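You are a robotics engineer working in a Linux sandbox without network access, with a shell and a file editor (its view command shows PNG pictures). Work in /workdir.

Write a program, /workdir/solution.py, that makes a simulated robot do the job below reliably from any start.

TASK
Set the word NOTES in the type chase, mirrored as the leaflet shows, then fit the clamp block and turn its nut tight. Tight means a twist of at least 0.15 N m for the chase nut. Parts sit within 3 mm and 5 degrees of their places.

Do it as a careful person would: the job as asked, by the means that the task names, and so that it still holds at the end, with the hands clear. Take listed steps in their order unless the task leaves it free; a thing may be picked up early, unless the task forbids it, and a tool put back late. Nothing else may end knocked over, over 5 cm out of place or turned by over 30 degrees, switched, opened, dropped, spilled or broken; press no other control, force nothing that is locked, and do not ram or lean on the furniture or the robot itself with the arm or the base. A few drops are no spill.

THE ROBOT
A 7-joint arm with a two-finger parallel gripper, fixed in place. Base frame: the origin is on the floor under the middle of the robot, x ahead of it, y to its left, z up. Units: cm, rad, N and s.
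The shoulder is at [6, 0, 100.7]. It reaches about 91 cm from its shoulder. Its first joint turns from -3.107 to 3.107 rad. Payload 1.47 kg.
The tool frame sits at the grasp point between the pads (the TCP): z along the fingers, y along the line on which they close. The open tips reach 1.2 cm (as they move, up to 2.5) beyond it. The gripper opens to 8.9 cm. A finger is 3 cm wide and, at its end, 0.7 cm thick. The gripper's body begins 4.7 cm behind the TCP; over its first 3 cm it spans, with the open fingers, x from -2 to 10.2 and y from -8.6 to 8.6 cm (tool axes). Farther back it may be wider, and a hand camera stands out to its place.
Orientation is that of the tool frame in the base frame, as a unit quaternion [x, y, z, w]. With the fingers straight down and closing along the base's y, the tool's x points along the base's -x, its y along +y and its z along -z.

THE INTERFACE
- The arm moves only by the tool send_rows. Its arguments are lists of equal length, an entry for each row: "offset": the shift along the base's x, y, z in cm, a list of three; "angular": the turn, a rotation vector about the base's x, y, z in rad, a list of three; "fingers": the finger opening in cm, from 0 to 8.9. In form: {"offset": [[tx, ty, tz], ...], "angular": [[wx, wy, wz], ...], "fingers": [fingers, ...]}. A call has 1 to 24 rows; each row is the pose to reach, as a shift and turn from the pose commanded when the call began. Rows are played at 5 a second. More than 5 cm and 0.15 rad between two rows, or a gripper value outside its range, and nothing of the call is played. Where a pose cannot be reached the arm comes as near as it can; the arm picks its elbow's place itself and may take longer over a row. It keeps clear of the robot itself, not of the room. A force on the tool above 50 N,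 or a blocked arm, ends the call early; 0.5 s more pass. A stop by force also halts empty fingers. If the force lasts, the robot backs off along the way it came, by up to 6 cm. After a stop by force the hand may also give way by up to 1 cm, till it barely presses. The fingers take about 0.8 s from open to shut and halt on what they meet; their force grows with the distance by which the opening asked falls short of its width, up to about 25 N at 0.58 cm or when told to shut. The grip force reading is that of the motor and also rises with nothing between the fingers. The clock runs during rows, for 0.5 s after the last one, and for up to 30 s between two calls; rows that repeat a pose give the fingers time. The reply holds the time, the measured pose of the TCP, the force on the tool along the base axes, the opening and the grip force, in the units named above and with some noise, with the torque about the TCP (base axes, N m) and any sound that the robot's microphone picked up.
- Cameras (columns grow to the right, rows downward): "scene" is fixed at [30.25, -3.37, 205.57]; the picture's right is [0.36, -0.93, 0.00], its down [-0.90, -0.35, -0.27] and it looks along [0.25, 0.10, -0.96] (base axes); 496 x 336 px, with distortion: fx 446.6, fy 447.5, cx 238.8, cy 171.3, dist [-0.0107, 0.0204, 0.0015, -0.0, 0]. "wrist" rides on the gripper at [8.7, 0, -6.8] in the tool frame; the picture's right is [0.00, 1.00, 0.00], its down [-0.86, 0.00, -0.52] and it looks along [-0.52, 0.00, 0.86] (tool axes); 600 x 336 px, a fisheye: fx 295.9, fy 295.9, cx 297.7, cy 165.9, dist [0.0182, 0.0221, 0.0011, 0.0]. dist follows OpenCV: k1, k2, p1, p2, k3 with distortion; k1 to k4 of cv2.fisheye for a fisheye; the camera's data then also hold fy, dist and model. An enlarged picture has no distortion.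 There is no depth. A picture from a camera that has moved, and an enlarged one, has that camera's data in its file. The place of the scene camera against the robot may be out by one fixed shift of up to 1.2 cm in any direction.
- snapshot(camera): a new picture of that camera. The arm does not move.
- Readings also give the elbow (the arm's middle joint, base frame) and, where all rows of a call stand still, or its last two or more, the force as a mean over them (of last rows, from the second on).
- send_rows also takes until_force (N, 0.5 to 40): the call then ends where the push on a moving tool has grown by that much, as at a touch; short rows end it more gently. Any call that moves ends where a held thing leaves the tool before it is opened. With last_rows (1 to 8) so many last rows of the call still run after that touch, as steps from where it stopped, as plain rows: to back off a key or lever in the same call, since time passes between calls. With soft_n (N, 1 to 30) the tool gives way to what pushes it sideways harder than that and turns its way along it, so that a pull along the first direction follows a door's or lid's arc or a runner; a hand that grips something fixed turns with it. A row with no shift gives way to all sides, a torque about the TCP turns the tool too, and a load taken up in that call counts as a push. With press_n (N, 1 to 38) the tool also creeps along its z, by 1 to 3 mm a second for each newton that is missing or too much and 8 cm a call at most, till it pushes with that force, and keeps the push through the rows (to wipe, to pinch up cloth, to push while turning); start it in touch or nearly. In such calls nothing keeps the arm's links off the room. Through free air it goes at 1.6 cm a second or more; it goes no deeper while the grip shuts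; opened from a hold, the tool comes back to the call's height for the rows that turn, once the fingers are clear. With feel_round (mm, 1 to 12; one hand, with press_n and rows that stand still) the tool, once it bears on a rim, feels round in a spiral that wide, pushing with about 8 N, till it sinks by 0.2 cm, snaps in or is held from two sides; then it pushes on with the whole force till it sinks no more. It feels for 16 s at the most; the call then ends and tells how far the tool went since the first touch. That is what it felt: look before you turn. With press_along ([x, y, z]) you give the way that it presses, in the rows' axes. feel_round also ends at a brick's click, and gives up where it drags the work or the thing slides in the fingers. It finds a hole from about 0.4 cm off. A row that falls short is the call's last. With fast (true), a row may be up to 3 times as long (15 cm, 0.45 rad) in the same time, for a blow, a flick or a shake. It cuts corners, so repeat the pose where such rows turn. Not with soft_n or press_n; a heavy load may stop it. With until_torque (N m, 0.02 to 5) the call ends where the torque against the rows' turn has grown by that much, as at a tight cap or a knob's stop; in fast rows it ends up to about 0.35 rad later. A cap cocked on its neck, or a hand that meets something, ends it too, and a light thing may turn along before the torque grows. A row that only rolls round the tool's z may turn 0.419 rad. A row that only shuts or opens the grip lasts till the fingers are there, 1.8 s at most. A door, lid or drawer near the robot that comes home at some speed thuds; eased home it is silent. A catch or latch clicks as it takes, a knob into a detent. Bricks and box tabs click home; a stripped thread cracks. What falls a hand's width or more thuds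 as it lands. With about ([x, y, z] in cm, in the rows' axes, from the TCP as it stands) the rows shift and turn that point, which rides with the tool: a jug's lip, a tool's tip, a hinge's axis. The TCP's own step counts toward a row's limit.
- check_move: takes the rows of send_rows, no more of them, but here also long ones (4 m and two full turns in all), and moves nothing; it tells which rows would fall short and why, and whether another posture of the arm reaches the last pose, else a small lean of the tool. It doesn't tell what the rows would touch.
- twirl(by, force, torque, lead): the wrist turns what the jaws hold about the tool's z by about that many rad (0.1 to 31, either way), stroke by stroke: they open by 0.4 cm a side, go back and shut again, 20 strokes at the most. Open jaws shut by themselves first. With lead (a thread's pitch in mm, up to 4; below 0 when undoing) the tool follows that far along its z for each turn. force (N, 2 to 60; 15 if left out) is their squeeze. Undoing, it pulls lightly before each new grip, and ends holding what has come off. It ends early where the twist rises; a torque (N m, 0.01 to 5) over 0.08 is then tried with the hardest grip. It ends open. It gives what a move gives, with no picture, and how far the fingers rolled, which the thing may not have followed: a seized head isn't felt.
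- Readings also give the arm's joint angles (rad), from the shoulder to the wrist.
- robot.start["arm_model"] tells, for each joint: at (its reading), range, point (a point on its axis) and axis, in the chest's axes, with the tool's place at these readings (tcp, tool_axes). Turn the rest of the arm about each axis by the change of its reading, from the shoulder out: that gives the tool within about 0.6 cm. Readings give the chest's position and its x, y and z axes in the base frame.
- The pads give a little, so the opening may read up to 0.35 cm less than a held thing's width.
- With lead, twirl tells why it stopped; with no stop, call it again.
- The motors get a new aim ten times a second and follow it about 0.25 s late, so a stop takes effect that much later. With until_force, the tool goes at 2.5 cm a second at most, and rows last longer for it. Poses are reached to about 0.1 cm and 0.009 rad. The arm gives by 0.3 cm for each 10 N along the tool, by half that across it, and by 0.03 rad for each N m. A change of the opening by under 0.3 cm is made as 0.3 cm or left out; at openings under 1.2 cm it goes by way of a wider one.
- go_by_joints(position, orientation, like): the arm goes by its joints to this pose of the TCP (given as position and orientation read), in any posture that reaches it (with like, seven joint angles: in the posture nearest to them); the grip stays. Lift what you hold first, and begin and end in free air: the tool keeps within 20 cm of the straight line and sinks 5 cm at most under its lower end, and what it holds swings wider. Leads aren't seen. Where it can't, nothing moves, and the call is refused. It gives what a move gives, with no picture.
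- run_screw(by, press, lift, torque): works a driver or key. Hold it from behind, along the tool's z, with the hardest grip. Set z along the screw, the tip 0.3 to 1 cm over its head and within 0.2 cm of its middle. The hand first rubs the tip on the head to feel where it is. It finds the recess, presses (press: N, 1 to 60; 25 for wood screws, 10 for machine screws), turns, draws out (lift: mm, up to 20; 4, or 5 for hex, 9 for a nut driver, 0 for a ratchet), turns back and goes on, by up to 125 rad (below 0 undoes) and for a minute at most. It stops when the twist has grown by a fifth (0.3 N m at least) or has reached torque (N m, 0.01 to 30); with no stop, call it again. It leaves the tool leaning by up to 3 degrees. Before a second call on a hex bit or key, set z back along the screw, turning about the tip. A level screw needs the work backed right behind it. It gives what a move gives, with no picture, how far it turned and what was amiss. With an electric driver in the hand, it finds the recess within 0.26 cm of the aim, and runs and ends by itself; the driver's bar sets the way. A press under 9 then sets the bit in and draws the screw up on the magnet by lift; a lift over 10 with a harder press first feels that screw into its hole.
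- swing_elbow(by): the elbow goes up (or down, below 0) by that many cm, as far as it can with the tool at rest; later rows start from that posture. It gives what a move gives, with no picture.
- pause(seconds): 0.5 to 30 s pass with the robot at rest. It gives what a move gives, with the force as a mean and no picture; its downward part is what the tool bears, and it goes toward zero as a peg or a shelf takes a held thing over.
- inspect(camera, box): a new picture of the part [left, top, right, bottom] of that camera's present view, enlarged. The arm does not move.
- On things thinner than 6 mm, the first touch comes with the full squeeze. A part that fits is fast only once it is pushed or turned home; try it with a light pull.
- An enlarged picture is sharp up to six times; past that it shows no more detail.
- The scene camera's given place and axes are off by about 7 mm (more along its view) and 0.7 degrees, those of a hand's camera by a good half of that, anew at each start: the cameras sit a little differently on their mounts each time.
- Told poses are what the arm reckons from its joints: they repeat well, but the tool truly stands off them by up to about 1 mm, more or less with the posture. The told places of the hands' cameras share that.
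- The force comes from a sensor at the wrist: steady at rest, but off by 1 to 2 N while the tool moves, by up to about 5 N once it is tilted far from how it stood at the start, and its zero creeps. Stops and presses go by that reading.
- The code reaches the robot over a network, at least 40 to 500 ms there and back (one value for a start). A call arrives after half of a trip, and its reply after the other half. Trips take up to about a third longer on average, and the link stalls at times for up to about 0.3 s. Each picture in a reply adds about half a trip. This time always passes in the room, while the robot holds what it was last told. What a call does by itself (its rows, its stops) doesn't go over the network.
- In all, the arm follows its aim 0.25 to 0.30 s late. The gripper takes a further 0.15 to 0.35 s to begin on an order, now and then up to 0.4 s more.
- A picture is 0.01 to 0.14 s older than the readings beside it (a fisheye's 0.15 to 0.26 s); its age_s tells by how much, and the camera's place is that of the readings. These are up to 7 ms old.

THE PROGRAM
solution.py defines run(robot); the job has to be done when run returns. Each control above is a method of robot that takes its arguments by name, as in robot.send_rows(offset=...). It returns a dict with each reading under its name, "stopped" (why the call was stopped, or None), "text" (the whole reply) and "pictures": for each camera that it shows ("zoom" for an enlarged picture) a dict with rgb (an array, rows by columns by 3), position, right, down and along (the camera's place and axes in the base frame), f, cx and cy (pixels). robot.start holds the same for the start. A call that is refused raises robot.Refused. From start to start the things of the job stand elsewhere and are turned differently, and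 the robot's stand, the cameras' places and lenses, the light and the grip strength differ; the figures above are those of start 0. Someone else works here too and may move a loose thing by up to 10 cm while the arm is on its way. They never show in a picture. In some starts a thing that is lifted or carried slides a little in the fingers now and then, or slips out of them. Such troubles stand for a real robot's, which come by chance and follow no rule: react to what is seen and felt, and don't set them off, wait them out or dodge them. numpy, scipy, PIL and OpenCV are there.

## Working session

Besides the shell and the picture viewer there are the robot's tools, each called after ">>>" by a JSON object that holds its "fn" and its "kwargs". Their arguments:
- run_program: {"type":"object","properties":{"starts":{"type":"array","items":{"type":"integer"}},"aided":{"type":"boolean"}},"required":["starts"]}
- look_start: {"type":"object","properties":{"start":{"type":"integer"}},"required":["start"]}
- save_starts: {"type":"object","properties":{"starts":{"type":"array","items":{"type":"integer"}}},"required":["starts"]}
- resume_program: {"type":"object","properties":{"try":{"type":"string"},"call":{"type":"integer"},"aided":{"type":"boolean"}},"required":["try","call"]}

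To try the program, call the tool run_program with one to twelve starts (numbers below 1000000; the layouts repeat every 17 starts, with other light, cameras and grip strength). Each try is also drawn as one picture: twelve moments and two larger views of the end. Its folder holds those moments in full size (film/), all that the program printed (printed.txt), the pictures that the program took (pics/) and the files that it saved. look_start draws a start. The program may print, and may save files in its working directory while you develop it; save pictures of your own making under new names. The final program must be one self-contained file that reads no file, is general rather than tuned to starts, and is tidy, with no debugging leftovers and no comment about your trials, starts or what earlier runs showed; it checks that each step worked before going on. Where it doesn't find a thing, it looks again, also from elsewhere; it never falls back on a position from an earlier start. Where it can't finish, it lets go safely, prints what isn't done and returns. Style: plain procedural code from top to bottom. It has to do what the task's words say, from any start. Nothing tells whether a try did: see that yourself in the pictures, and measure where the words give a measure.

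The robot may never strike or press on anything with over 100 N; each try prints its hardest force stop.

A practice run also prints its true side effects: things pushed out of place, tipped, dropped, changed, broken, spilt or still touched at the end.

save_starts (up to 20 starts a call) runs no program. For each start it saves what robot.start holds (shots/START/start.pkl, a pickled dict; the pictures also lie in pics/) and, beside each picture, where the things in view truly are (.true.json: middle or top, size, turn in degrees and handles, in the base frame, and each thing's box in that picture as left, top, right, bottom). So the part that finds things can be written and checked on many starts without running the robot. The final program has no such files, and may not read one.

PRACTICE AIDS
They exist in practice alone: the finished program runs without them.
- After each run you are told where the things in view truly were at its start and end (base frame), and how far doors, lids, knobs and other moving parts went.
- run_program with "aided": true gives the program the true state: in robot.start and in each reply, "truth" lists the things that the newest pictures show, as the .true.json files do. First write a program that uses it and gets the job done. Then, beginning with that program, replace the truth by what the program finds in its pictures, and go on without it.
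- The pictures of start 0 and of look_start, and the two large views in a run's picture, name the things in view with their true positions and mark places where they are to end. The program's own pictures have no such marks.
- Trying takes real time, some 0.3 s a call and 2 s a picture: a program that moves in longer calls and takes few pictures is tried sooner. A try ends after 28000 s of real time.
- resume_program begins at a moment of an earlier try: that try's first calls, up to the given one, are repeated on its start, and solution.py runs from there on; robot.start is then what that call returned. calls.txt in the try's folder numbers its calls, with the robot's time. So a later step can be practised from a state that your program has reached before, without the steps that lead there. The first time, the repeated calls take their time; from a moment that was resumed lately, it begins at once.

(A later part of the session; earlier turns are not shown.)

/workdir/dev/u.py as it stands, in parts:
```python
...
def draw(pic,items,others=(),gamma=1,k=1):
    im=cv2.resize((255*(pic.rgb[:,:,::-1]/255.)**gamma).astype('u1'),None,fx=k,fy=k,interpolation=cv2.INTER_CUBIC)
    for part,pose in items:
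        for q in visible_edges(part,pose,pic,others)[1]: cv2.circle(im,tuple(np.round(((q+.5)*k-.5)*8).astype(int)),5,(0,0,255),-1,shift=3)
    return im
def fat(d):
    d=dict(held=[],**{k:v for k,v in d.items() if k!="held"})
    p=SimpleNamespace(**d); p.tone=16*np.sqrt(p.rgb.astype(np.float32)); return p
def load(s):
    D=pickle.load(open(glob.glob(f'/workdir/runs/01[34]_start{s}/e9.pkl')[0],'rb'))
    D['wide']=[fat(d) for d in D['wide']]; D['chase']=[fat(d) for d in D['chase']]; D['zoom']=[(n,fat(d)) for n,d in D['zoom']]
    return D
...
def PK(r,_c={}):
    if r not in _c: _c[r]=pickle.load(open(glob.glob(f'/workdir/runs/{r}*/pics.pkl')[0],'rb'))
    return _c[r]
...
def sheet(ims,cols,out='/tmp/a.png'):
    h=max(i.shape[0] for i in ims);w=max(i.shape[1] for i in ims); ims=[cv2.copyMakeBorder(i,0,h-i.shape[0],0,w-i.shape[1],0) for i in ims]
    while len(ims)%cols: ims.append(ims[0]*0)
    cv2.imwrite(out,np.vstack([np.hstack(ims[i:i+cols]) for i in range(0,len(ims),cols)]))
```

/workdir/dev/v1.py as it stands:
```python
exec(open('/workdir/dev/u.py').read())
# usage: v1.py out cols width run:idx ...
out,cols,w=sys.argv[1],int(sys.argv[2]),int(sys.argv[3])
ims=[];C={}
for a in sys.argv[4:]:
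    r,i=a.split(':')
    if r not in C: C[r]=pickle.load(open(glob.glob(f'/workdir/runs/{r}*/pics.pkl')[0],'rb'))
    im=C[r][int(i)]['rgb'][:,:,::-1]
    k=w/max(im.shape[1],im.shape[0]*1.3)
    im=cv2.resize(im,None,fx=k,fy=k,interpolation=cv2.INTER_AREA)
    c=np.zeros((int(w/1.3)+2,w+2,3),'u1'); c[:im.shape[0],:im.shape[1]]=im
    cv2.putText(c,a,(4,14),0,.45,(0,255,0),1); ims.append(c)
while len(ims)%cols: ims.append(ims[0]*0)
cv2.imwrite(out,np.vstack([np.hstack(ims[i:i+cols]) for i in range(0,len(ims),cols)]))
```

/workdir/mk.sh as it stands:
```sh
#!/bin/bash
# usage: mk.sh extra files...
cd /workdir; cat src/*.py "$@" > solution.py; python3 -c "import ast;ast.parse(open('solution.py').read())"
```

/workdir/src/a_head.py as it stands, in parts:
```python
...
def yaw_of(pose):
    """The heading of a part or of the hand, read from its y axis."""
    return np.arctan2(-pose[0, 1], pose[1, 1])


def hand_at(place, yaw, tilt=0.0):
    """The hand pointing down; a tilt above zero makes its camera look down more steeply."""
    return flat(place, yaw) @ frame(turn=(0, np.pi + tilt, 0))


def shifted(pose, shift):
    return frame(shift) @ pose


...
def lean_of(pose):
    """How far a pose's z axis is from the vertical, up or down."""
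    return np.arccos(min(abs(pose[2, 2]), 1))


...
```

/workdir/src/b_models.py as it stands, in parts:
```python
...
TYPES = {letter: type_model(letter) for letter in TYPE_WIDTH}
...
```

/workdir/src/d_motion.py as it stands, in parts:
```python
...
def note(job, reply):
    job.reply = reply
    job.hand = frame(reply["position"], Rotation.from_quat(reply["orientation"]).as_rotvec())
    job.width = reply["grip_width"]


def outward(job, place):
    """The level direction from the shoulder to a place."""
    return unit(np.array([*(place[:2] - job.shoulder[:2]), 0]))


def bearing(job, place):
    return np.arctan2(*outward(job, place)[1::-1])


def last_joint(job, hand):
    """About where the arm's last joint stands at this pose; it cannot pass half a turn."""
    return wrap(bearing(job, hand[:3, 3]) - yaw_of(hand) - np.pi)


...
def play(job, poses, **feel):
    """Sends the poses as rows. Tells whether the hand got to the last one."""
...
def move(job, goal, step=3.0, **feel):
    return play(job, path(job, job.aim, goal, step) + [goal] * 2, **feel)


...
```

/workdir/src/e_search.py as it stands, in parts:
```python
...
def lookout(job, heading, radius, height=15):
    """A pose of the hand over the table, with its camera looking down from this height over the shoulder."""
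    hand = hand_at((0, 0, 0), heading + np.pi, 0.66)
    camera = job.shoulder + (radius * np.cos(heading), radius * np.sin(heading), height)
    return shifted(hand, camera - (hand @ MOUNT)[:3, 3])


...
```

```bash
cd /workdir; cat > dev/tr.sh <<'E'
#!/bin/bash
# compact trace
grep -v "best_fit\|  hand p\|  chase p\|stops so far" /workdir/runs/$1*/trace.txt | cut -c1-${2:-200}
E
dev/tr.sh 017_start25 190 | head -50; cat runs/017_start25/printed.txt | head -8; echo; dev/tr.sh 017_start28 170 | head -50
```

```text
   9.9 cal True [ 0.16 -0.16 -0.94] [-0.   0.1 -0. ]
  17.1   ELBOW [0.686, -0.569, -0.703, 2.459, -0.733, 0.553, 0.531] [-1.49, -10.51, 127.49] -> [0.309, -0.468, -0.37, 2.494, -0.367, 0.447, 0.269] [-1.8, -4.5, 129.1] [0.07 0.  ]
  43.4 tray [73.27 17.26 73.85] [ -0.   -0.  -95.7]
  56.4   ELBOW [2.409, -0.958, -2.114, 1.34, -0.819, 1.285, -2.047] [28.0, -13.8, 115.31] -> [2.854, -0.698, -2.868, 1.379, -0.195, 1.091, -2.353] [28.2, -5.1, 119.9] [0.02 0.  ]
  60.0 chase [70.79 -7.04 74.04] [  0.  -0. -90.] cal [ 0.16 -0.08 -0.96] [ 0.4  0.1 -0. ]
  72.7 pick type S True 1.92
  76.8   ELBOW [2.615, -0.904, -2.37, 1.321, -0.635, 1.168, -1.264] [29.8, -9.59, 115.89] -> [2.937, -0.759, -2.887, 1.353, -0.197, 1.054, -1.48] [29.59, -3.51, 118.51] [0.05 0.  ]
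  84.5 insert True [0.3  0.04 0.05]
  91.4 seated type S [-0.03  0.03  0.  ] [-0.   0.   0.3]
  95.6   ELBOW [3.063, -1.166, -2.183, 0.979, -0.88, 1.349, -0.775] [34.4, 2.1, 109.49] -> [3.063, -1.166, -2.183, 0.981, -0.88, 1.349, -0.777] [34.4, 2.1, 109.49] [0.04 0.  ]
 104.9 pick type E True 1.89
 110.2   ELBOW [2.457, -1.065, -2.058, 1.299, -0.929, 1.302, -1.162] [29.71, -13.4, 112.71] -> [2.901, -0.761, -2.862, 1.354, -0.218, 1.054, -1.487] [29.5, -4.31, 118.39] [0.09 0.01]
 117.8 insert True [0.31 0.04 0.03]
 125.1 seated type E [-0.02 -0.04  0.  ] [-0.   0.   0.2]
 125.1   GRIP type T lean 0.25 roll 0.00 2.6500000000000004
 130.8   ELBOW [3.065, -1.127, -2.313, 1.026, -0.967, 1.094, 0.827] [34.21, 1.71, 110.0] -> [3.065, -1.127, -2.313, 1.026, -0.967, 1.094, 0.827] [34.2, 1.7, 110.11] [0.04 0.01]
 132.6   GRIP type T lean 0.25 roll -0.00 2.6500000000000004
 140.8 pick type T True 1.56
 140.8 CANNOT SEAT 0.25 0.0
 146.9   ELBOW [3.058, -1.433, -1.621, 1.093, -1.197, 1.491, -1.201] [35.41, 2.79, 104.49] -> [3.058, -1.433, -1.621, 1.093, -1.197, 1.491, -1.199] [35.41, 2.79, 104.49] [0.18 0.  ]
 155.1 PUT DOWN [60.9  39.08 79.94] lean 0.25 [3.054, -1.471, -1.655, 1.11, -1.215, 1.44, -1.201]
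 157.8   PLAY short None [0.71 0.61] [-0.2, 0.1, -0.3] [3.06, -1.449, -1.588, 1.211, -1.442, 1.497, -0.099]
 158.7   ELBOW [3.06, -1.449, -1.588, 1.211, -1.442, 1.497, -0.099] [35.38, 2.9, 104.2] -> [3.06, -1.449, -1.588, 1.211, -1.44, 1.497, -0.099] [35.38, 2.9, 104.2] [0.02 0.  ]
 160.9   PLAY short None [0.77 0.6 ] [-0.1, -0.1, -0.1] [3.054, -1.449, -1.59, 1.218, -1.442, 1.496, -0.089]
 161.8   PLAY short None [4.25 0.57] [0.0, -0.2, -0.2] [3.061, -1.447, -1.595, 1.213, -1.443, 1.496, -0.068]
 164.0   PLAY short None [2.45 0.  ] [-0.4, 0.0, -0.3] [3.06, -1.45, -1.545, 1.208, -1.464, 1.539, -0.07]
 164.0 pick type T False 2.96
 168.7   ELBOW [2.517, -1.422, -1.457, 2.058, -1.89, 1.162, 0.918] [32.5, -12.69, 105.6] -> [2.911, -0.414, -2.32, 2.079, -1.072, 0.213, 0.817] [21.5, 0.3, 126.12] [0.09 0.  ]
 176.2   PLAY short None [1.83 0.1 ] [-0.4, -0.3, -0.2] [3.061, -1.335, -1.726, 1.26, -1.346, 1.417, 0.538]
 177.2   ELBOW [3.061, -1.335, -1.726, 1.26, -1.346, 1.417, 0.538] [35.01, 2.91, 106.82] -> [3.061, -1.332, -1.728, 1.262, -1.346, 1.415, 0.538] [35.01, 2.91, 106.82] [0.09 0.  ]
 179.3   PLAY short None [1.02 0.1 ] [-0.2, 0.1, -0.4] [3.054, -1.41, -1.623, 1.257, -1.452, 1.489, 0.546]
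 180.2   PLAY short None [4.61 0.09] [-0.2, 0.1, -0.3] [3.056, -1.433, -1.597, 1.253, -1.48, 1.51, 0.546]
 182.4   PLAY short None [2.58 0.  ] [-0.1, 0.0, -0.3] [3.058, -1.442, -1.546, 1.243, -1.504, 1.555, 0.543]
 182.4 pick type T False 3.0
 186.3   ELBOW [2.52, -1.422, -1.456, 2.053, -1.89, 1.166, 0.92] [32.5, -12.6, 105.6] -> [2.915, -0.412, -2.323, 2.077, -1.082, 0.216, 0.829] [21.53, 0.4, 126.12] [0.03 0.  ]
 194.0   PLAY short None [1.82 0.1 ] [-0.1, 0.0, -0.3] [3.063, -1.342, -1.716, 1.258, -1.36, 1.426, 0.532]
 194.9   ELBOW [3.063, -1.342, -1.716, 1.258, -1.36, 1.426, 0.532] [34.99, 2.91, 106.6] -> [3.063, -1.342, -1.716, 1.26, -1.36, 1.424, 0.532] [34.99, 2.91, 106.6] [0.05 0.  ]
 197.2   PLAY short None [0.99 0.1 ] [-0.1, 0.1, -0.3] [3.056, -1.449, -1.573, 1.253, -1.506, 1.527, 0.543]
 198.0   PLAY short None [4.66 0.08] [-0.2, 0.2, -0.2] [3.061, -1.449, -1.573, 1.241, -1.497, 1.534, 0.536]
 200.3   PLAY short None [2.68 0.  ] [-0.1, 0.0, -0.4] [3.067, -1.429, -1.562, 1.229, -1.484, 1.552, 0.529]
 200.3 pick type T False 3.0
 204.2   ELBOW [2.513, -1.428, -1.456, 2.065, -1.906, 1.162, 0.929] [32.51, -12.78, 105.51] -> [2.913, -0.412, -2.325, 2.08, -1.105, 0.202, 0.853] [21.5, 0.29, 126.13] [0.03 0.01]
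 212.5   PLAY short None [1.67 0.1 ] [-0.1, -0.3, -0.2] [3.061, -1.415, -1.621, 1.248, -1.456, 1.491, 0.534]
 213.5   ELBOW [3.061, -1.415, -1.621, 1.248, -1.456, 1.491, 0.534] [35.31, 2.92, 104.98] -> [3.061, -1.415, -1.621, 1.248, -1.456, 1.491, 0.534] [35.31, 2.92, 104.98] [0.03 0.  ]
 216.4   PLAY short None [0.93 0.1 ] [-0.1, 0.1, -0.4] [3.058, -1.415, -1.621, 1.251, -1.456, 1.489, 0.532]
 217.4   PLAY short None [4.32 0.1 ] [-0.1, 0.0, -0.2] [3.058, -1.452, -1.58, 1.248, -1.503, 1.517, 0.541]
 219.7   PLAY short None [2.53 0.  ] [-0.2, 0.0, -0.3] [3.056, -1.449, -1.545, 1.244, -1.511, 1.553, 0.539]
 219.7 pick type T False 2.96
 223.7   ELBOW [2.52, -1.426, -1.452, 2.054, -1.892, 1.175, 0.918] [32.49, -12.61, 105.6] -> [2.904, -0.414, -2.313, 2.079, -1.065, 0.22, 0.813] [21.49, 0.2, 126.1] [0.15 0.01]
 230.9   PLAY short None [1.86 0.1 ] [-0.5, 0.9, -0.6] [3.058, -1.351, -1.703, 1.264, -1.367, 1.428, 0.532]
The fingers did not get the type T.
The fingers did not get the type T.
The fingers did not get the type T.
The fingers did not get the type T.
The fingers did not get the type T.
The fingers did not get the type T.
The fingers did not get the type T.
The fingers did not get the type T.

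   9.9 cal True [ 0.33 -0.22 -0.92] [0.  0.2 0.3]
  17.6   ELBOW [0.22, -0.545, 0.649, 2.466, 0.665, 0.527, -0.482] [-5.98, 0.61, 127.89] -> [0.791, -0.442, 0.115, 2.505, 0.108, 0.417, -0.079] [0.09, -5.1, 129.39] [0.02 
  76.1 tray [30.53 56.8  73.77] [ -0.   -0.  -53.3]
  90.7 chase [51.55 41.59 73.94] [ -0.   -0.  -45.1] cal [ 0.33 -0.15 -0.94] [0.3 0.2 0.3]
 103.6 pick type S True 1.88
 114.0 insert True [0.3  0.03 0.18]
 121.3 seated type S [-0.02 -0.03  0.  ] [ 0.  -0.  -1.1]
 134.3 pick type E True 1.88
 145.7 insert True [0.3  0.03 0.19]
 153.2 seated type E [0.   0.01 0.  ] [0.  0.  0.1]
 165.9 pick type T True 1.88
 177.2 insert True [0.29 0.04 0.24]
 184.3 seated type T [-0.05 -0.    0.  ] [-0.   0.   0.7]
 192.8   ELBOW [1.714, 0.654, -0.656, 1.714, 0.483, 0.939, 1.801] [6.11, 21.39, 121.4] -> [1.368, 0.557, -0.23, 1.733, 0.162, 0.869, 2.0] [11.21, 19.21, 122.89] [0.06 0. 
 210.3 pick type O True 1.88
 221.4 insert True [0.31 0.01 0.15]
 229.0 seated type O [-0.04  0.01  0.  ] [ 0.   0.  -0.1]
 253.8 pick type N True 1.88
 265.0   RETRY rise 0.28
 268.9   RETRY rise 0.14
 272.6 insert True [ 0.28 -0.02  0.2 ]
 280.0 seated type N [-0.   -0.03  0.  ] [ 0.   0.  -0.2]
 293.8 pick clamp block True 1.88
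 293.8   SLID p45 [0.76 0.86 0.77 0.74] [-0.32  0.    0.29] [-0.2  0.5  0. ] 1.88
 298.3   SLID p46 [0.56 0.84 0.71 0.71] [-0.15  0.   -0.2 ] [ 0.2  5.1 -0.1] 1.88
 314.2   RETRY rise 0.11
 322.1   RETRY rise 0.11
 326.0   RETRY rise 0.11
 330.2   RETRY rise 0.17
 334.4   RETRY rise 0.18
 338.3   RETRY rise 0.13
 340.0 insert False [ 0.23 -0.2   4.62]
 340.0   SLID p47 [0.61 0.86 0.71 0.88] [ 0.14 -0.01  0.21] [ 0.  -6.4 -0.2] 1.88
 363.7   RETRY rise 1.68
 375.7   RETRY rise 0.13
 381.4   RETRY rise 1.67
 387.1 insert False [ 0.12 -0.24  4.56]
 398.6 PUT DOWN [59.06 17.9  80.39] lean 0.06 [0.079, 0.52, 0.253, 1.85, -0.086, 0.792, -1.564]
 405.6 chase [51.6  41.5  73.94] [ -0.   -0.  -45.4] cal [ 0.33 -0.12 -0.95] [0.4 0.2 0.3]
 419.6 pick clamp block True 1.92
 432.1 insert True [0.01 0.04 0.  ]
 435.5 seated clamp block [-0.07  0.05  0.  ] [-0.  0.  0.]
real 451 s
```

```bash
cd /workdir; python3 - <<'E'
import pickle,numpy as np
np.set_printoptions(precision=3,suppress=True,linewidth=200)
d=pickle.load(open('shots/0/start.pkl','rb'))
m=d['arm_model']
for k,v in m.items(): print(k,np.array(v))
print(d.keys())
E
ls shots; nproc; free -g | head -2
```

```text
at [ 0.783  0.043  0.026  1.653 -0.001  1.445 -2.333]
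range [[-3.054  3.054]
 [-2.025  2.059]
 [-3.054  3.054]
 [-0.052  3.159]
 [-3.054  3.054]
 [-1.658  3.107]
 [-3.054  3.054]]
point [[ 6.    0.    0.  ]
 [ 6.    0.    0.  ]
 [ 6.89  0.89 29.27]
 [10.52  4.68 29.05]
 [34.66 29.95 32.47]
 [34.66 29.95 32.47]
 [39.92 35.46 22.78]]
axis [[ 0.     0.     1.   ]
 [-0.705  0.709  0.   ]
 [ 0.03   0.03   0.999]
 [-0.723  0.691  0.001]
 [ 0.685  0.718 -0.125]
 [-0.723  0.691  0.   ]
 [ 0.001  0.001 -1.   ]]
slides [False False False False False False False]
tcp [39.92 35.47  7.8 ]
tool_axes [[-1.     0.    -0.001]
 [ 0.     1.     0.001]
 [ 0.001  0.001 -1.   ]]
dict_keys(['stopped', 'text', 't', 'position', 'orientation', 'wrist_force', 'moment', 'grip_width', 'grasp_force', 'joint angles', 'elbow', 'chest position', 'chest axes', 'pictures', 'arm_model'])
0
1
10
11
12
13
14
15
16
2
3
4
5
6
7
8
9
2
               total        used        free      shared  buff/cache   available
Mem:               3           0           3           0           0           3
```

```bash
cd /workdir; dev/tr.sh 017_start29 175 | grep -v "ELBOW\|PLAY short" | head -60; echo; grep -n -B6 -A4 "50 N" runs/017_start17/trace.txt | grep -v "stops so far" | cut -c1-220 | head -24
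```

```text
   9.1 cal True [-0.47 -0.27  0.42] [ 0.   0.1 -0.1]
  52.2 tray [48.44 28.87 73.68] [ -0.   -0.  -94.9]
  66.1 chase [60.83  3.   74.  ] [  0.  -0. -90.] cal [-0.47 -0.03  0.36] [ 1.2  0.1 -0.1]
  88.0 pick type S True 1.89
  98.9 insert True [ 0.25  0.01 -0.03]
 105.8 seated type S [-0.02 -0.03  0.  ] [ 0.  -0.  -0.7]
 119.0 pick type E True 1.89
 130.8 insert True [0.34 0.06 0.04]
 138.2 seated type E [-0.02 -0.03  0.  ] [-0.   0.   0.7]
 150.8 pick type T True 1.89
 162.4 insert True [0.34 0.02 0.06]
 179.7 pick type T True 1.89
 179.7   SLID p37 [0.85 0.92 0.92 0.9 ] [ 0.17  0.02 -0.19] [ 0.6 -0.1  0. ] 1.89
 179.7 CANNOT SEAT 0.02 0.0
 185.7 SLIP stopped in row 6: the held thing left the tool; the commanded pose is now the measured one 0.0 dict_values([[array([ 48.9 , -15.01,  76.64])]])
 212.6 pick type T True 1.89
 215.6 SLIP stopped in row 9: the held thing left the tool; the commanded pose is now the measured one 0.0 dict_values([[array([57.37,  0.46, 80.65])]])
 243.0   ANYWAY [50, 51, 52] type T [55.49 -5.84 74.3 ] 0.93 mid [55.43 -5.76 74.62] up [-1.   -0.    0.01] z [ 0.   -1.    0.01]
 243.0   GRIP type T lean 1.12 roll -0.00 2.97
 273.6   GRIP type T lean 1.12 roll 0.00 2.97
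 282.0 pick type T True 1.89
 282.0   SLID p54 [0.58 0.93 0.97 0.86] [ 0.29  0.06 -0.6 ] [ 0.6 25.   0.2] 1.89
 282.0 CANNOT SEAT 0.89 -0.05371201869839126
 290.7 SLIP stopped in row 4: the held thing left the tool; the commanded pose is now the measured one 0.0 dict_values([[array([ 50.04, -14.77,  80.38])]])
 318.5   ANYWAY [59, 60, 61] type T [47.49 -9.34 74.3 ] 0.96 mid [47.49 -9.35 74.7 ] up [ 1.   -0.01  0.01] z [ 0.83 -0.56  0.01]
 318.5   GRIP type T lean 0.50 roll -0.00 2.97
 338.4   GRIP type T lean 0.50 roll 0.00 2.97
 346.8 pick type T True 1.92
 346.8 CANNOT SEAT 1.07 0.0
 355.0 SLIP stopped in row 3: the held thing left the tool; the commanded pose is now the measured one 0.0 dict_values([[array([ 49.36, -14.14,  80.9 ])]])
 386.0   ANYWAY [69, 70, 71] type T [47.99 -9.09 74.3 ] 0.98 mid [47.79 -9.25 75.01] up [ 0.    0.01 -1.  ] z [ 0.   -0.01 -1.  ]
 386.0   GRIP type T lean 0.50 roll 0.00 2.6500000000000004
 407.4   GRIP type T lean 0.50 roll 0.00 2.6500000000000004
 423.7 pick type T True 1.57
 423.7 CANNOT SEAT 0.50 -23.443820406500933
real 475 s

56- 224.5   best_fit p47 type E 0.98 [46.02 44.21 73.97] [  0.    0.  -42.3]
57- 233.0 pick type E True 1.89
58- 233.0   hand p48 [0.92 0.93 0.92 0.93] [-0.02  0.    0.  ] [-0.1 -0.   0. ] 1.89
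59- 240.1   ELBOW [0.541, 0.681, -0.639, 1.623, 0.468, 1.0, -1.817] [26.19, 8.5, 120.79] -> [0.208, 0.585, -0.211, 1.641, 0.15, 0.934, -1.627] [26.19, 3.1, 122.29] [0.04 0.01]
60- 240.1   hand p49 [0.88 0.88 0.89 0.89] [-0. -0. -0.] [ 0.1 -0.   0.1] 1.89
61- 240.1   chase p49 [0.7 0.7] [-0.06 -0.02  0.  ] [0.  0.  0.3]
62: 248.6   PLAY short stopped in row 10: the force on the tool passed its limit at 50 N (the readings are from after the stop); the commanded pose is now the measured one [0.59 0.01] [-2.2, 0.4, 5.7] [0.199, 0.635, -0.1
64- 248.6 insert True [0.35 0.02 0.08]
69- 256.5   chase p50 [0.72 0.72] [0.03 0.04 0.  ] [ 0.   0.  -0.1]
70- 256.5   best_fit p50 type E 0.90 [65.86  3.59 76.28] [  0.   -0.  -89.8]
71- 256.5 seated type E [-0.01  0.03  0.  ] [0.  0.  0.2]
72- 256.5   GRIP type T lean 0.05 roll 0.05 2.97
75- 262.3   best_fit p51 type T 0.93 [71.43 32.56 74.45] [ -0.   -0.  -77.5]
76- 262.3   GRIP type T lean 0.05 roll 0.05 2.97
81- 271.1 pick type T True 1.91
82- 271.1   hand p52 [0.96 0.97 0.97 0.96] [ 0.   -0.07 -0.  ] [-2.3 -0.   0.1] 1.91
84- 275.6   hand p53 [0.84 0.85 0.85 0.85] [ 0. -0. -0.] [-0.  -0.1 -0.4] 1.91
85- 275.6   chase p53 [0.68 0.68] [-0.02  0.01 -0.  ] [0. 0. 0.]
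90- 284.4 insert True [0.3  0.02 0.04]
95- 291.8   chase p54 [0.73 0.73] [ 0.02 -0.02 -0.  ] [ 0.  0. -0.]
96- 291.8   best_fit p54 type T 0.91 [65.83  2.18 76.33] [  0.    0.  -88.6]
97- 291.8 seated type T [-0.04  0.01  0.  ] [-0.   0.   1.4]
99- 299.7   ELBOW [0.792, 0.89, -0.621, 1.304, 0.527, 1.114, 1.466] [26.11, 16.02, 115.8] -> [0.6, 0.812, -0.312, 1.319, 0.258, 1.051, 1.599] [27.3, 12.61, 117.19] [0.07 0.  ]
101- 301.3   best_fit p55 type O 0.98 [66.66 23.64 74.39] [ -0.   -0.  -77.2]
```

```bash
cd /workdir; for s in 4 8; do dev/tr.sh 017_start$s 150 | grep -v "ELBOW" | head -44; echo; done
```

```text
  10.7 cal True [0.34 0.19 0.13] [ 0.  -0.1 -0.2]
  43.3 tray [71.64 13.93 73.52] [ -0.   0. -74.]
  57.3 chase [ 70.81 -12.01  74.01] [ -0.   0. -90.] cal [0.34 0.34 0.1 ] [ 0.7 -0.1 -0.2]
  80.8 pick type S True 1.91
  91.5 insert True [ 0.24  0.05 -0.11]
  98.0 seated type S [-0.04 -0.02  0.  ] [ 0.  -0.  -0.6]
 110.1 pick type E True 1.87
 121.3 insert True [0.28 0.06 0.06]
 128.3 seated type E [-0.02  0.04  0.  ] [0.  0.  0.1]
 140.9 pick type T True 1.87
 152.1 insert True [0.24 0.01 0.07]
 159.1 seated type T [-0.03  0.03  0.  ] [0.  0.  0.3]
 171.3 pick type O True 1.87
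 182.0 insert True [0.33 0.05 0.05]
 189.2 seated type O [ 0.   -0.04  0.  ] [-0.   0.  -0.1]
 212.1 pick type N True 1.87
 222.9 insert True [ 0.29  0.02 -0.1 ]
 229.4 seated type N [0.02 0.03 0.  ] [-0.  0.  0.]
 241.6 pick clamp block True 1.87
 254.1 insert True [0.   0.04 0.02]
 257.5 seated clamp block [0.03 0.04 0.  ] [-0.   0.  -0.4]
 269.9 pick nut True 2.44
 279.6 insert True [-0.05  0.04  0.06]
 282.8 seated nut [-0.01 -0.01  0.  ] [-0.  0.  0.]
 604.9 twist 0.18500000000000003 -0.01/3.04 0.04/2.31 0.07/2.31 0.10/2.31 0.08/2.31 0.13/2.31 0.08/2.31 0.12/2.31 0.11/2.31 0.15/2.31 0.17/2.35 0.18/2
 610.3 chase [ 70.77 -12.05  74.  ] [ -0.    0.  -90.4] cal [0.34 0.31 0.1 ] [ 0.6 -0.1 -0.2]
real 712 s

  11.4 cal True [0.09 0.07 0.41] [0.  0.  0.3]
  50.9 tray [73.49 17.7  73.36] [ -0.   -0.  -95.6]
  67.1 chase [70.79 -6.95 74.  ] [  0.    0.  -90.1] cal [0.09 0.11 0.4 ] [0.2 0.  0.3]
  81.7 pick type S True 1.89
  85.0   SLID p20 [0.55 0.97 0.96 0.96] [ 0.1 -0.  -0.4] [ 0.  -1.8  0. ] 1.89
  94.0 insert True [ 0.34  0.03 -0.02]
 102.1 seated type S [-0.02 -0.02  0.  ] [0.  0.  0.7]
 116.6 pick type E True 1.89
 129.8 insert True [0.26 0.03 0.03]
 138.0 seated type E [-0.01 -0.03  0.  ] [-0.   0.  -0.1]
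 138.0   GRIP type T lean 0.25 roll -0.00 2.6500000000000004
 145.5   GRIP type T lean 0.25 roll -0.00 2.6500000000000004
 154.5 pick type T True 1.56
 154.5 CANNOT SEAT 0.26 0.0
 169.8 PUT DOWN [60.92 39.31 80.01] lean 0.27 [0.349, 0.955, 0.319, 1.15, 0.007, 1.087, -1.665]
 184.9 pick type T True 1.89
 199.4 insert True [0.27 0.03 0.03]
 206.7 seated type T [ 0.11 -0.    0.  ] [-0.  -0.   0.1]
 229.4 pick type O True 1.89
 242.2 insert True [0.32 0.04 0.06]
 250.8 seated type O [-0.01  0.04  0.  ] [ 0.   0.  -0.2]
 255.9 pick type N False 3.93
 293.8 pick type N True 1.89
 306.5 insert True [0.27 0.03 0.02]
 314.8 seated type N [ 0.   -0.04  0.  ] [-0.   0.   0.1]
 351.1   GRIP clamp block lean 0.02 roll 0.01 2.99
 363.3   GRIP clamp block lean 0.02 roll 0.01 2.99
 372.5 pick clamp block True 1.89
 378.0   SLID p57 [0.66 0.88 0.63 0.79] [-0.26 -0.    0.07] [0.5 2.4 0.1] 1.89
 387.7 insert True [-0.08  0.02  0.21]
 391.5 seated clamp block [ 0.05 -0.07  0.  ] [0.  0.  0.5]
 405.6 pick nut True 2.49
 417.6 insert True [0.01 0.03 0.04]
 421.3 seated nut [-0.01  0.    0.  ] [-0.  0.  0.]
 808.3 twist 0.19499999999999998 0.02/3.03 0.06/2.31 0.08/2.31 0.06/2.31 0.10/2.31 0.12/2.31 0.12/2.31 0.14/2.31 0.19/2.31 0.17/2.31 0.20/2.37 0.22/2.
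 815.4 chase [70.74 -6.96 74.  ] [  0.    0.  -90.6] cal [0.09 0.11 0.4 ] [0.2 0.  0.3]
real 916 s
```

```bash
cd /workdir; for s in 28 29; do echo == $s; grep -i "pick\|slip\|SLID\|insert\|seated" runs/016_start$s/trace.txt | cut -c1-130 | head -30; done; ls runs/017_start29; sed -n 1,3p runs/017_start29/calls.txt | cut -c1-200; grep -n "left the tool" runs/017_start29/calls.txt | cut -c1-200
```

```text
== 28
  93.9 pick type S True 1.88
 156.8 insert False None
== 29
  81.3 pick type S True 1.89
  81.3   SLID p24 [0.43 0.94 0.94] [ 0.22 -0.04  0.19] [-0.1 -0.3 -0.3] 1.89
 102.3 pick type S True 1.89
 102.3   SLID p26 [0.72 0.94 0.93] [-0.23 -0.01  0.23] [ 0.4 -0.5  0.8] 1.89
 123.0 pick type S True 1.89
 123.0   SLID p28 [0.48 0.93 0.93] [ 0.07  0.04 -0.24] [ 0.2 -0.4  0.6] 1.89
 133.7 insert True [ 0.26  0.03 -0.19]
 141.2 seated type S True
 154.2 pick type E True 1.89
 154.2   SLID p32 [0.71 0.97 0.97] [ 0.11 -0.02 -0.21] [-0.3 -0.7  0. ] 1.89
 165.9 insert True [ 0.29  0.07 -0.16]
 173.7 seated type E True
 186.1 pick type T True 1.89
 186.1   SLID p36 [0.8  0.99 0.96] [-0.2  -0.01  0.27] [-0.  -1.2  0. ] 1.89
 207.9 pick type T True 1.89
 227.9 insert True [ 0.32 -0.04 -0.16]
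 235.6 seated type T True
 256.4 pick type O True 1.89
 256.4   SLID p42 [0.38 0.97 0.98] [ 0.21 -0.    0.26] [-0.1 -0.3  0.3] 1.89
 278.2 pick type O True 1.89
 278.2   SLID p44 [0.43 0.97 0.96] [ 0.08 -0.   -0.27] [ 0.1 -0.2  0.2] 1.89
 289.9 insert True [ 0.33  0.03 -0.22]
 297.6 seated type O True
 318.9 pick type N True 1.89
 318.9   SLID p48 [0.41 0.98 0.99] [ 0.19 -0.02  0.25] [-0.1 -0.9 -0.1] 1.89
 339.3 pick type N True 1.89
 339.3   SLID p50 [0.38 0.95 0.95] [ 0.13  0.05 -0.27] [ 0.1 -0.9  0. ] 1.89
 350.8 insert True [ 0.38  0.08 -0.2 ]
 358.6 seated type N True
 370.2 pick clamp block True 1.92
calls.txt
film
film.png
pics
pics.pkl
printed.txt
solution.py
trace.txt
1 1.8 s send_rows
2 5.0 s go_by_joints
3 6.8 s send_rows
```

```bash
cd /workdir; cat runs/016_start28/printed.txt | head; cat runs/016_start29/printed.txt | head -20; grep -v best_fit runs/016_start28/trace.txt | cut -c1-150 | head -20; grep -v best_fit runs/016_start29/trace.txt | cut -c1-150 | tail -8; grep -n " 1[6-8][0-9]\.[0-9] s" runs/017_start29/calls.txt | tr '\n' ';' | cut -c1-1200
```

```text
the type S has slipped out of the fingers
not done: cannot find the type S
-0.96 0.96
0.08 2.32; 0.18 2.32; 0.16 2.32; 0.19 2.32; 0.19 2.32; 0.22 2.32; 6.008290953069082
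twist 0.22
   7.5 cal 0.99 [ 0.33 -0.22 -0.92] [0.  0.2 0.3]
  93.9 pick type S True 1.88
  93.9   hand p27 [0.96 0.95 0.95] [-0.01  0.02 -0.  ] [0.2 0.  0.2] 1.88
  96.8   hand p28 [0.79 0.85 0.85] [ 0.  0. -0.] [-0.  -0.   0.2] 1.88
  96.8   chase p28 0.36 [ 0.01 -0.02  0.  ] [-0.   0.   0.2]
 133.6   PLAY short stopped in row 20: the held thing left the tool; the commanded pose is now the measured one [1.36 0.13] [0.3, 0.2, -0.3] [1.253, 0
 133.6   TEXT ['heard: thud', 'stopped in row 20: the held thing left the tool; the commanded pose is now the measured one']
 155.0   PLAY short None [1.19 0.76] [0.4, 0.0, 0.0] [3.061, -1.278, -1.618, 1.436, -1.274, 1.562, -0.972]
 156.8   PLAY short None [5.23 0.03] [0.0, 0.0, -0.5] [3.06, -1.281, -1.62, 1.442, -1.276, 1.559, -0.97]
 156.8 insert False None
real 257 s
 395.7 insert True [-0.18 -0.02  0.  ]
 399.0 seated clamp block True
 411.5 pick nut True 2.32
 411.5   SLID p58 [0.73 1.   1.  ] [-0.01 -0.11 -0.21] [-1.4  0.4 -0. ] 2.32
 414.6   hand p59 [1. 1. 1.] [-0.  0.  0.] [0. 0. 0.] 2.32
 414.6   chase p59 0.72 [-0.    0.01 -0.  ] [0.  0.  0.1]
 421.8 insert True [-0.03 -0.02 -0.13]
real 641 s
90:90 162.4 s send_rows;91:91 163.7 s send_rows;92:92 166.6 s send_rows;93:93 168.2 s send_rows;94:94 169.9 s send_rows;95:95 170.0 s inspect;96:96 171.7 s send_rows;97:97 171.9 s inspect;98:98 173.9 s send_rows;99:99 176.1 s send_rows;100:100 178.0 s send_rows;101:101 179.7 s send_rows;102:102 179.8 s inspect;103:103 183.5 s send_rows;104:104 185.7 s send_rows;105:105 187.5 s send_rows;
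```

```bash
cd /workdir; grep -v "stops so far" runs/017_start29/trace.txt | awk '$1>160 && $1<216' | cut -c1-170; python3 dev/v1.py /tmp/a.png 4 330 017_start29:34 017_start29:35 017_start29:36 017_start29:37 017_start29:44 017_start29:45 017_start29:53 017_start29:54
```

```text
 162.4 insert True [0.34 0.02 0.06]
 169.9   chase p35 [0.85 0.84] [ 0.08 -0.    0.  ] [ 0.  0. -0.]
 169.9   best_fit p35 type T 0.84 [60.76  7.38 76.82] [  0.   -0.  -90.2]
 171.7   best_fit p36 type T 0.91 [60.79  7.27 76.55] [  0.   -0.  -89.8]
 179.7 pick type T True 1.89
 179.7   SLID p37 [0.85 0.92 0.92 0.9 ] [ 0.17  0.02 -0.19] [ 0.6 -0.1  0. ] 1.89
 179.7 CANNOT SEAT 0.02 0.0
 185.7 SLIP stopped in row 6: the held thing left the tool; the commanded pose is now the measured one 0.0 dict_values([[array([ 48.9 , -15.01,  76.64])]])
 192.0   best_fit p39 clamp block 0.78 [51.41  4.74 73.95] [  0.   -0.  -55.5]
 192.0   best_fit p40 nut 0.99 [ 62.46 -17.55  74.17] [-0.  0. -0.]
 192.0   best_fit p41 type T 1.00 [ 48.93 -15.13  73.91] [   0.     0.  -109.2]
 192.0   best_fit p42 type T 0.00 [ 42.72 -11.59  74.55] [  -0.   -0. -130.]
 204.7   best_fit p43 type T 0.97 [ 48.85 -15.04  74.  ] [  -0.    -0.  -109.2]
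 212.6 pick type T True 1.89
 212.6   hand p44 [0.94 0.92 0.92 0.92] [-0.05 -0.   -0.  ] [ 0.1 -0.  -0.2] 1.89
 215.6 SLIP stopped in row 9: the held thing left the tool; the commanded pose is now the measured one 0.0 dict_values([[array([57.37,  0.46, 80.65])]])
```

View /tmp/a.png

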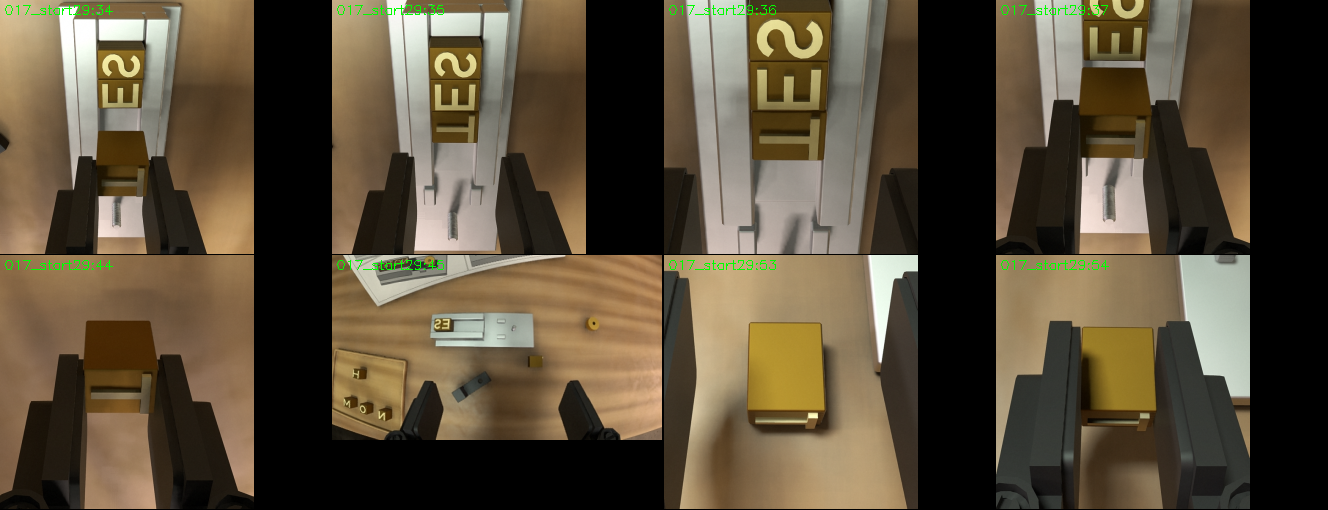

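```bash
cd /workdir; cat > /tmp/c.py <<'E'
exec(open('/workdir/dev/u.py').read())
P=PK('017_start29')
ims=[]
for i in (53,54,62,63,72,73):
    if i>=len(P): continue
    p=fat(P[i]); 
    it=[(TYPES['T'],q) for n,q in P[i]['heldname']+P[i]['things'] if n=='type T']
    print(i,[n for n,q in P[i]['heldname']], it and (it[0][1][:3,3], it[0][1][2,:3]), 'hand',p.hand[:3,3], lean_of(p.hand), 'eye',p.eye[:3,3])
    im=draw(p,it,gamma=.6); ims.append(cv2.resize(im,None,fx=330/im.shape[0],fy=330/im.shape[0],interpolation=cv2.INTER_AREA))
sheet(ims,3)
E
python3 /tmp/c.py
```

```text
53 [] (array([55.43 , -4.66 , 74.625]), array([-1., -0.,  0.])) hand [55.44  -7.99  79.326] 1.1168957955993128 eye [55.016 -9.954 89.737]
54 ['type T'] (array([55.434, -4.728, 77.23 ]), array([-1.   , -0.003,  0.   ])) hand [55.461 -8.044 79.166] 1.1165351944992432 eye [ 55.036 -10.005  89.577]
62 [] (array([46.582, -8.729, 74.702]), array([ 1., -0.,  0.])) hand [ 48.873 -10.298  79.799] 0.5012772834288757 eye [ 57.802 -15.824  81.265]
63 ['type T'] (array([46.856, -8.745, 77.288]), array([1.   , 0.002, 0.002])) hand [ 49.111 -10.29   79.767] 0.5020603382691073 eye [ 58.024 -15.844  81.225]
72 [] (array([47.794, -9.249, 76.11 ]), array([ 0.,  0., -1.])) hand [47.743 -8.302 83.061] 0.3402956574230456 eye [55.49  -1.773 86.187]
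73 ['type T'] (array([47.825, -9.417, 78.728]), array([ 0.001, -0.   , -1.   ])) hand [ 47.913 -11.304  79.787] 0.5029811222671904 eye [ 48.878 -21.763  81.237]
```

View /tmp/a.png

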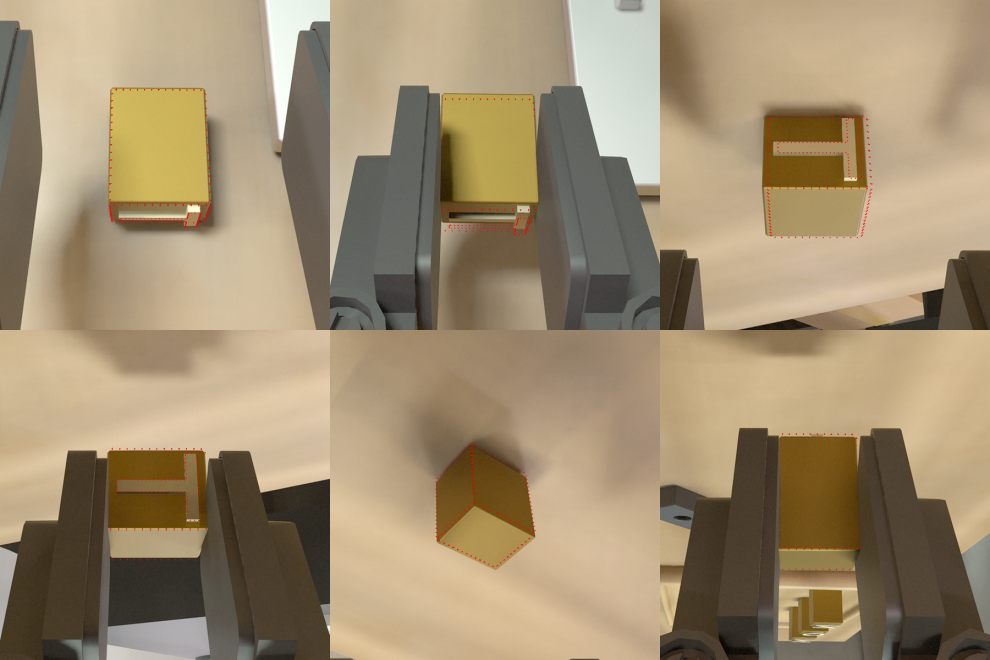

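```bash
cd /workdir; grep -l twirl dev/*.py old/*/* runs/*/solution.py 2>/dev/null | head; grep -h twirl dev/*.py | head; for s in 4 8 17; do grep "twist" runs/017_start$s/trace.txt | cut -c1-900; done; grep -h "twirl" runs/*/calls.txt | wc -l
```

```text
dev/e6.py
runs/009_start1/solution.py
        note(job, robot.twirl(by=6.3 if k < 2 else 25, lead=1.0, torque=.25)); job.aim = job.hand; show('twirl', inv(c) @ job.hand); rd(job); print(job.reply['t'], job.reply['joint angles'][6], job.reply['text'].split('chest axes')[-1][60:])
 604.9 twist 0.18500000000000003 -0.01/3.04 0.04/2.31 0.07/2.31 0.10/2.31 0.08/2.31 0.13/2.31 0.08/2.31 0.12/2.31 0.11/2.31 0.15/2.31 0.17/2.35 0.18/2.35 0.16/2.40 0.18/2.40 0.15/2.40 0.18/2.44 0.13/2.44 0.15/2.44 0.14/2.49 0.14/2.49 0.10/2.49
 808.3 twist 0.19499999999999998 0.02/3.03 0.06/2.31 0.08/2.31 0.06/2.31 0.10/2.31 0.12/2.31 0.12/2.31 0.14/2.31 0.19/2.31 0.17/2.31 0.20/2.37 0.22/2.37 0.17/2.37 0.17/2.40 0.16/2.40 0.16/2.43 0.15/2.43 0.17/2.43 0.13/2.49 0.12/2.49 0.12/2.49
1150.3 twist 0.1975 0.02/3.00 0.18/2.35 0.17/2.35 0.19/2.39 0.14/2.39 0.15/2.39 0.18/2.44 0.14/2.44 0.14/2.44 0.11/2.48 0.12/2.48 0.08/2.48 0.10/2.48 0.11/2.48 0.03/2.48 0.00/2.48 0.03/2.48 -0.05/2.48 -0.06/2.44 -0.05/2.44 -0.04/2.39 0.03/3.04 0.13/2.31 0.17/2.35 0.20/2.35 0.21/2.35 0.20/2.39 0.18/2.39 0.18/2.44 0.19/2.44 0.15/2.44 0.17/2.48 0.11/2.48 0.13/2.48 0.15/2.48 0.08/2.48 0.08/2.48 0.02/2.48 0.01/2.48 -0.02/2.48 0.03/2.44 -0.02/2.44 0.05/3.04 0.23/2.31 0.25/2.35 0.24/2.35 0.22/2.39 0.21/2.39 0.22/2.44 0.20/2.44 0.19/2.44 0.16/2.48 0.16/2.48 0.15/2.48 0.14/2.48 0.09/2.48 0.08/2.48 0.04/2.48 0.03/2.48 0.02/2.48 0.02/2.44 -0.01/2.44 -0.07/2.39
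3
```

```bash
cd /workdir; sed -n 30,62p dev/e6.py | cut -c1-260; cat runs/009_start1/printed.txt | cut -c1-330 | tail -22; ls runs/009_start1
```

```text
    p, sh = fit(CHASE, p, pic, (1, 1, 1, 0, 0, .05), (.2, .15, .1, .07, .05, .04, .035)); show('chase %.2f' % sh, inv(C) @ p); save('chase', pic, [(CHASE, p)]); C = p
    x = CHANNEL_END; placed = []
    for L in 'SETON':
        P = TYPES[L]; w = TYPE_WIDTH[L]; q = tpose(T[f'letter {L.lower()} type'], 74.5)
        H = pick(job, P, q, hand_at((1.75 - w / 2, 0, TYPE_HEIGHT - .9 + TIP), 0), 3.0)
        rel = frame((x + w / 2 + .25, 0, 2.3))
        H, c = hover(job, P, H, C, C @ rel, 1.5, placed); goal = c @ rel
        move(job, shifted(goal, (0, 0, -.3)) @ inv(H), step=.2, until_force=3); show('down', inv(c) @ job.hand @ H); rd(job)
        move(job, shifted(job.aim, (0, 0, .06)))
        move(job, shifted(job.aim, -.45 * c[:3, 0]), step=.06, until_force=2.5); show('slid', inv(c) @ job.hand @ H); rd(job)
        set_fingers(job, 3)
        move(job, shifted(job.aim, (0, 0, 2.5)), step=1, rest=3)
        q = c @ frame((x + w / 2, 0, 2.3)); pic = take_picture(job, around(P, q, 2)); p = slide(P, [q], pic, .3, .04, others=[(CHASE, c)] + placed); p, sh = fit(P, p, pic, (1, 1, .1, 0, 0, .1), others=[(CHASE, c)] + placed); save('set', pic, [(P, p)], [(CHASE,
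        show('set %.2f' % sh, inv(q) @ p); placed.append((P, q)); x += w
    q = tpose(T['clamp block'], 74)
    H = pick(job, BLOCK, q, hand_at((BLOCK_FACE + 1.75, 0, 1.4 + TIP), 0), 3.0)
    rel = frame((STUD_X - HOLE_X, 0, PLATE_TOP))
    H, c = hover(job, BLOCK, H, C, C @ rel @ frame((.3, 0, 0)), 2.3, placed); goal = c @ rel
    move(job, shifted(goal, (0, 0, 2.2)) @ inv(H)); rd(job)
    move(job, shifted(goal, (0, 0, -.3)) @ inv(H), step=.2, until_force=4); show('down', inv(c) @ job.hand @ H); rd(job)
    set_fingers(job, 3); move(job, shifted(job.aim, (0, 0, 3.5)), step=1, rest=3)
    pic = take_picture(job, around(BLOCK, goal, 2)); p, sh = fit(BLOCK, goal, pic, (1, 1, .1, 0, 0, .1), others=[(CHASE, c)] + placed); save('set', pic, [(BLOCK, p)], [(CHASE, c)] + placed); show('set %.2f' % sh, inv(goal) @ p); placed.append((BLOCK, goal))
    q = flat((*T['chase nut']['centre'][:2], 74), cy)
    H = pick(job, NUT, q, hand_at((0, 0, .55 + TIP), 0), 3.6)
    rel = frame((STUD_X, 0, STUD_TOP))
    H, c = hover(job, NUT, H, C, C @ rel, .6, placed); goal = c @ rel
    move(job, shifted(goal, (0, 0, -.6)) @ inv(H), step=.15, until_force=3); show('down', inv(c) @ job.hand @ H); rd(job)
    for k in range(7):
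        note(job, robot.twirl(by=6.3 if k < 2 else 25, lead=1.0, torque=.25)); job.aim = job.hand; show('twirl', inv(c) @ job.hand); rd(job); print(job.reply['t'], job.reply['joint angles'][6], job.reply['text'].split('chest axes')[-1][60:])
        pic = take_picture(job, around(NUT, goal, 2.5)); save('nut', pic)
        if job.reply['stopped']: break
    job.opening = 4; set_fingers(job, 4); move(job, shifted(job.aim, (0, 0, 5)), step=1, rest=3); save('end', take_picture(job, around(CHASE, C, .5)))
    dump()
in hand 1.00 [-0.001  0.003 -0.007] [-0.   0.5 -0. ]
in hand 1.00 [-0.001 -0.003 -0.004] [-0.  0. -0.]
chase 0.68 [-0.073  0.058  0.174] [-0.   0.  -0.1]
down [ 5.007 -0.036  2.241] [0.  0.2 0.3]
 F [ 0.3 -0.1  0.4] M [0.01, 0.08, 0.0] w 2.48 22.8 stopped in row 8: the force on the tool changed by as much as was asked; the commanded pose now lies on the row's line, as far along as the tool got
twirl [ 4.847 -0.041  5.292] [-180.     0.9   -0.5]
 F [ 0.  -0.2  0.3] M [0.03, 0.01, 0.0] w 3.8 0.0 fingers rolled: 6.301
strokes: 3
214.5 1.222 s rolled: 6.301
strokes: 3
twirl [ 4.897 -0.081  5.432] [-180.     3.3   -0.8]
 F [ 0.4 -0.3  0.2] M [0.05, 0.07, -0.01] w 3.8 0.0 fingers rolled: 6.301
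strokes: 4
243.9 1.347 s rolled: 6.301
strokes: 4
twirl [ 5.077 -0.1    5.732] [132.2 121.3   0.9]
 F [0.3 0.  1.6] M [0.05, 0.05, 0.0] w 0.0 18.2 fingers rolled: 15.027
strokes: 7
stopped: the grip shut on nothing
317.9 0.045 s rolled: 15.027
strokes: 7
stopped: the grip shut on nothing
calls.txt
film
film.png
log.pkl
pics
printed.txt
solution.py
v00_chase.png
v01_tray.png
v02_hand.png
v03_hover.png
v04_set.png
v05_tray.png
v06_hand.png
v07_hover.png
v08_set.png
v09_tray.png
v10_hand.png
v11_hover.png
v12_set.png
v13_tray.png
v14_hand.png
v15_hover.png
v16_set.png
v17_tray.png
v18_hand.png
v19_hover.png
v20_set.png
v21_tray.png
v22_hand.png
v23_hover.png
v24_set.png
v25_tray.png
v26_hand.png
v27_hover.png
v28_nut.png
v29_nut.png
v30_nut.png
v31_end.png
```

```bash
cd /workdir; grep -h TEXT runs/01[67]*/trace.txt | grep -v "stops so far" | cut -c8-260 | sed 's/[0-9.]\+/#/g' | sort | uniq -c | sort -rn | head; grep -h "stops so far" runs/017_start17/trace.txt | head -1 | cut -c1-400; grep -n " 1[56][0-9]\.[0-9] s" runs/017_start25/calls.txt | tr '\n' ';' | cut -c1-700; grep " 2[78][0-9]\.[0-9] s\| 29[0-9]\.[0-9] s" runs/017_start4/calls.txt | tr '\n' ';' | cut -c1-900
```

```text
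      1   TEXT ['heard: thud', 'stopped in row #: the held thing left the tool; the commanded pose is now the measured one']
 248.6   TEXT ['stops so far: 1, the hardest at 50 N', 'stopped in row 10: the force on the tool passed its limit at 50 N (the readings are from after the stop); the commanded pose is now the measured one']
86:86 151.9 s send_rows;87:87 153.5 s send_rows;88:88 155.1 s send_rows;89:89 157.8 s send_rows;90:90 158.7 s swing_elbow;91:91 158.8 s inspect;92:92 160.9 s send_rows;93:93 161.8 s send_rows;94:94 163.0 s send_rows;95:95 164.0 s send_rows;96:96 166.9 s send_rows;97:97 168.7 s swing_elbow;98:98 168.8 s snapshot;
155 270.0 s inspect;156 272.8 s send_rows;157 272.9 s inspect;158 274.6 s send_rows;159 276.8 s send_rows;160 278.0 s send_rows;161 279.6 s send_rows;162 281.2 s send_rows;163 282.8 s send_rows;164 282.9 s inspect;165 284.5 s send_rows;166 286.8 s send_rows;167 288.4 s send_rows;168 291.0 s send_rows;169 292.6 s send_rows;170 294.8 s send_rows;171 296.2 s send_rows;172 298.8 s send_rows;
```

```bash
cd /workdir; cat > dev/x1.py <<'E'

def run(robot):
    np.set_printoptions(precision=2, suppress=True, linewidth=200)
    job = SimpleNamespace(robot=robot, opening=3, held=None, places={}, seated={}, shoulder=np.array([6, 0, 100.7]), table=74, leaflet=None)
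    note(job, robot.pause(seconds=.5)); job.aim = job.hand
    def sh(s): print(s, job.reply['t'], job.hand[:3, 3], job.reply['joint angles'], job.reply['stopped'], '|', job.reply['text'].split('chest axes')[-1].split('\n')[1:])
    sh('start')
    move(job, shifted(job.aim, (0, 0, 4))); sh('up')
    print(move(job, shifted(job.aim, (-6, 12, 0)))); sh('left')
    play(job, [job.aim] * 4); sh('still')
    def hub(h): return hand_at((*(job.shoulder + 52 * outward(job, h[:3, 3]))[:2], job.table + 18), yaw_of(h))
    print(move(job, hub(job.aim))); sh('hub')
    def gj(goal):
        try:
            note(job, robot.go_by_joints(position=goal[:3, 3].tolist(), orientation=Rotation.from_matrix(goal[:3, :3]).as_quat().tolist(), like=[bearing(job, goal[:3, 3]), .2, 0, 1.7, 0, 1.3, last_joint(job, goal)])); job.aim = goal
        except robot.Refused as e: print('refused', e)
        sh('joints')
    gj(job.aim)
    gj(lookout(job, -.3, 36))
    gj(hub(hand_at((60, 40, 80), 1.0)))
    gj(hub(hand_at((60, -40, 80), -1.0)))
    gj(lookout(job, .9, 50))
    for s in (.5, 3):
        r = [robot.pause(seconds=s) for _ in range(12)]
        print(s, r[-1]['t'] - r[0]['t'], np.array([q['moment'][2] for q in r]), np.std([q['moment'] for q in r], 0), np.std([q['wrist_force'] for q in r], 0))
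    r = [robot.send_rows(offset=[[0, 0, 0]] * 10, angular=[[0, 0, 0]] * 10, fingers=[3] * 10) for _ in range(12)]
    print('rows', r[-1]['t'] - r[0]['t'], np.std([q['moment'] for q in r], 0), r[-1]['text'])
    r = [robot.snapshot(camera='wrist') for _ in range(2)]
    print(r[1].keys(), r[1]['t'] - r[0]['t'])
E
./mk.sh dev/x1.py; grep -n "" runs/017_start25/calls.txt | sed -n 88p
```

```text
88:88 155.1 s send_rows
```

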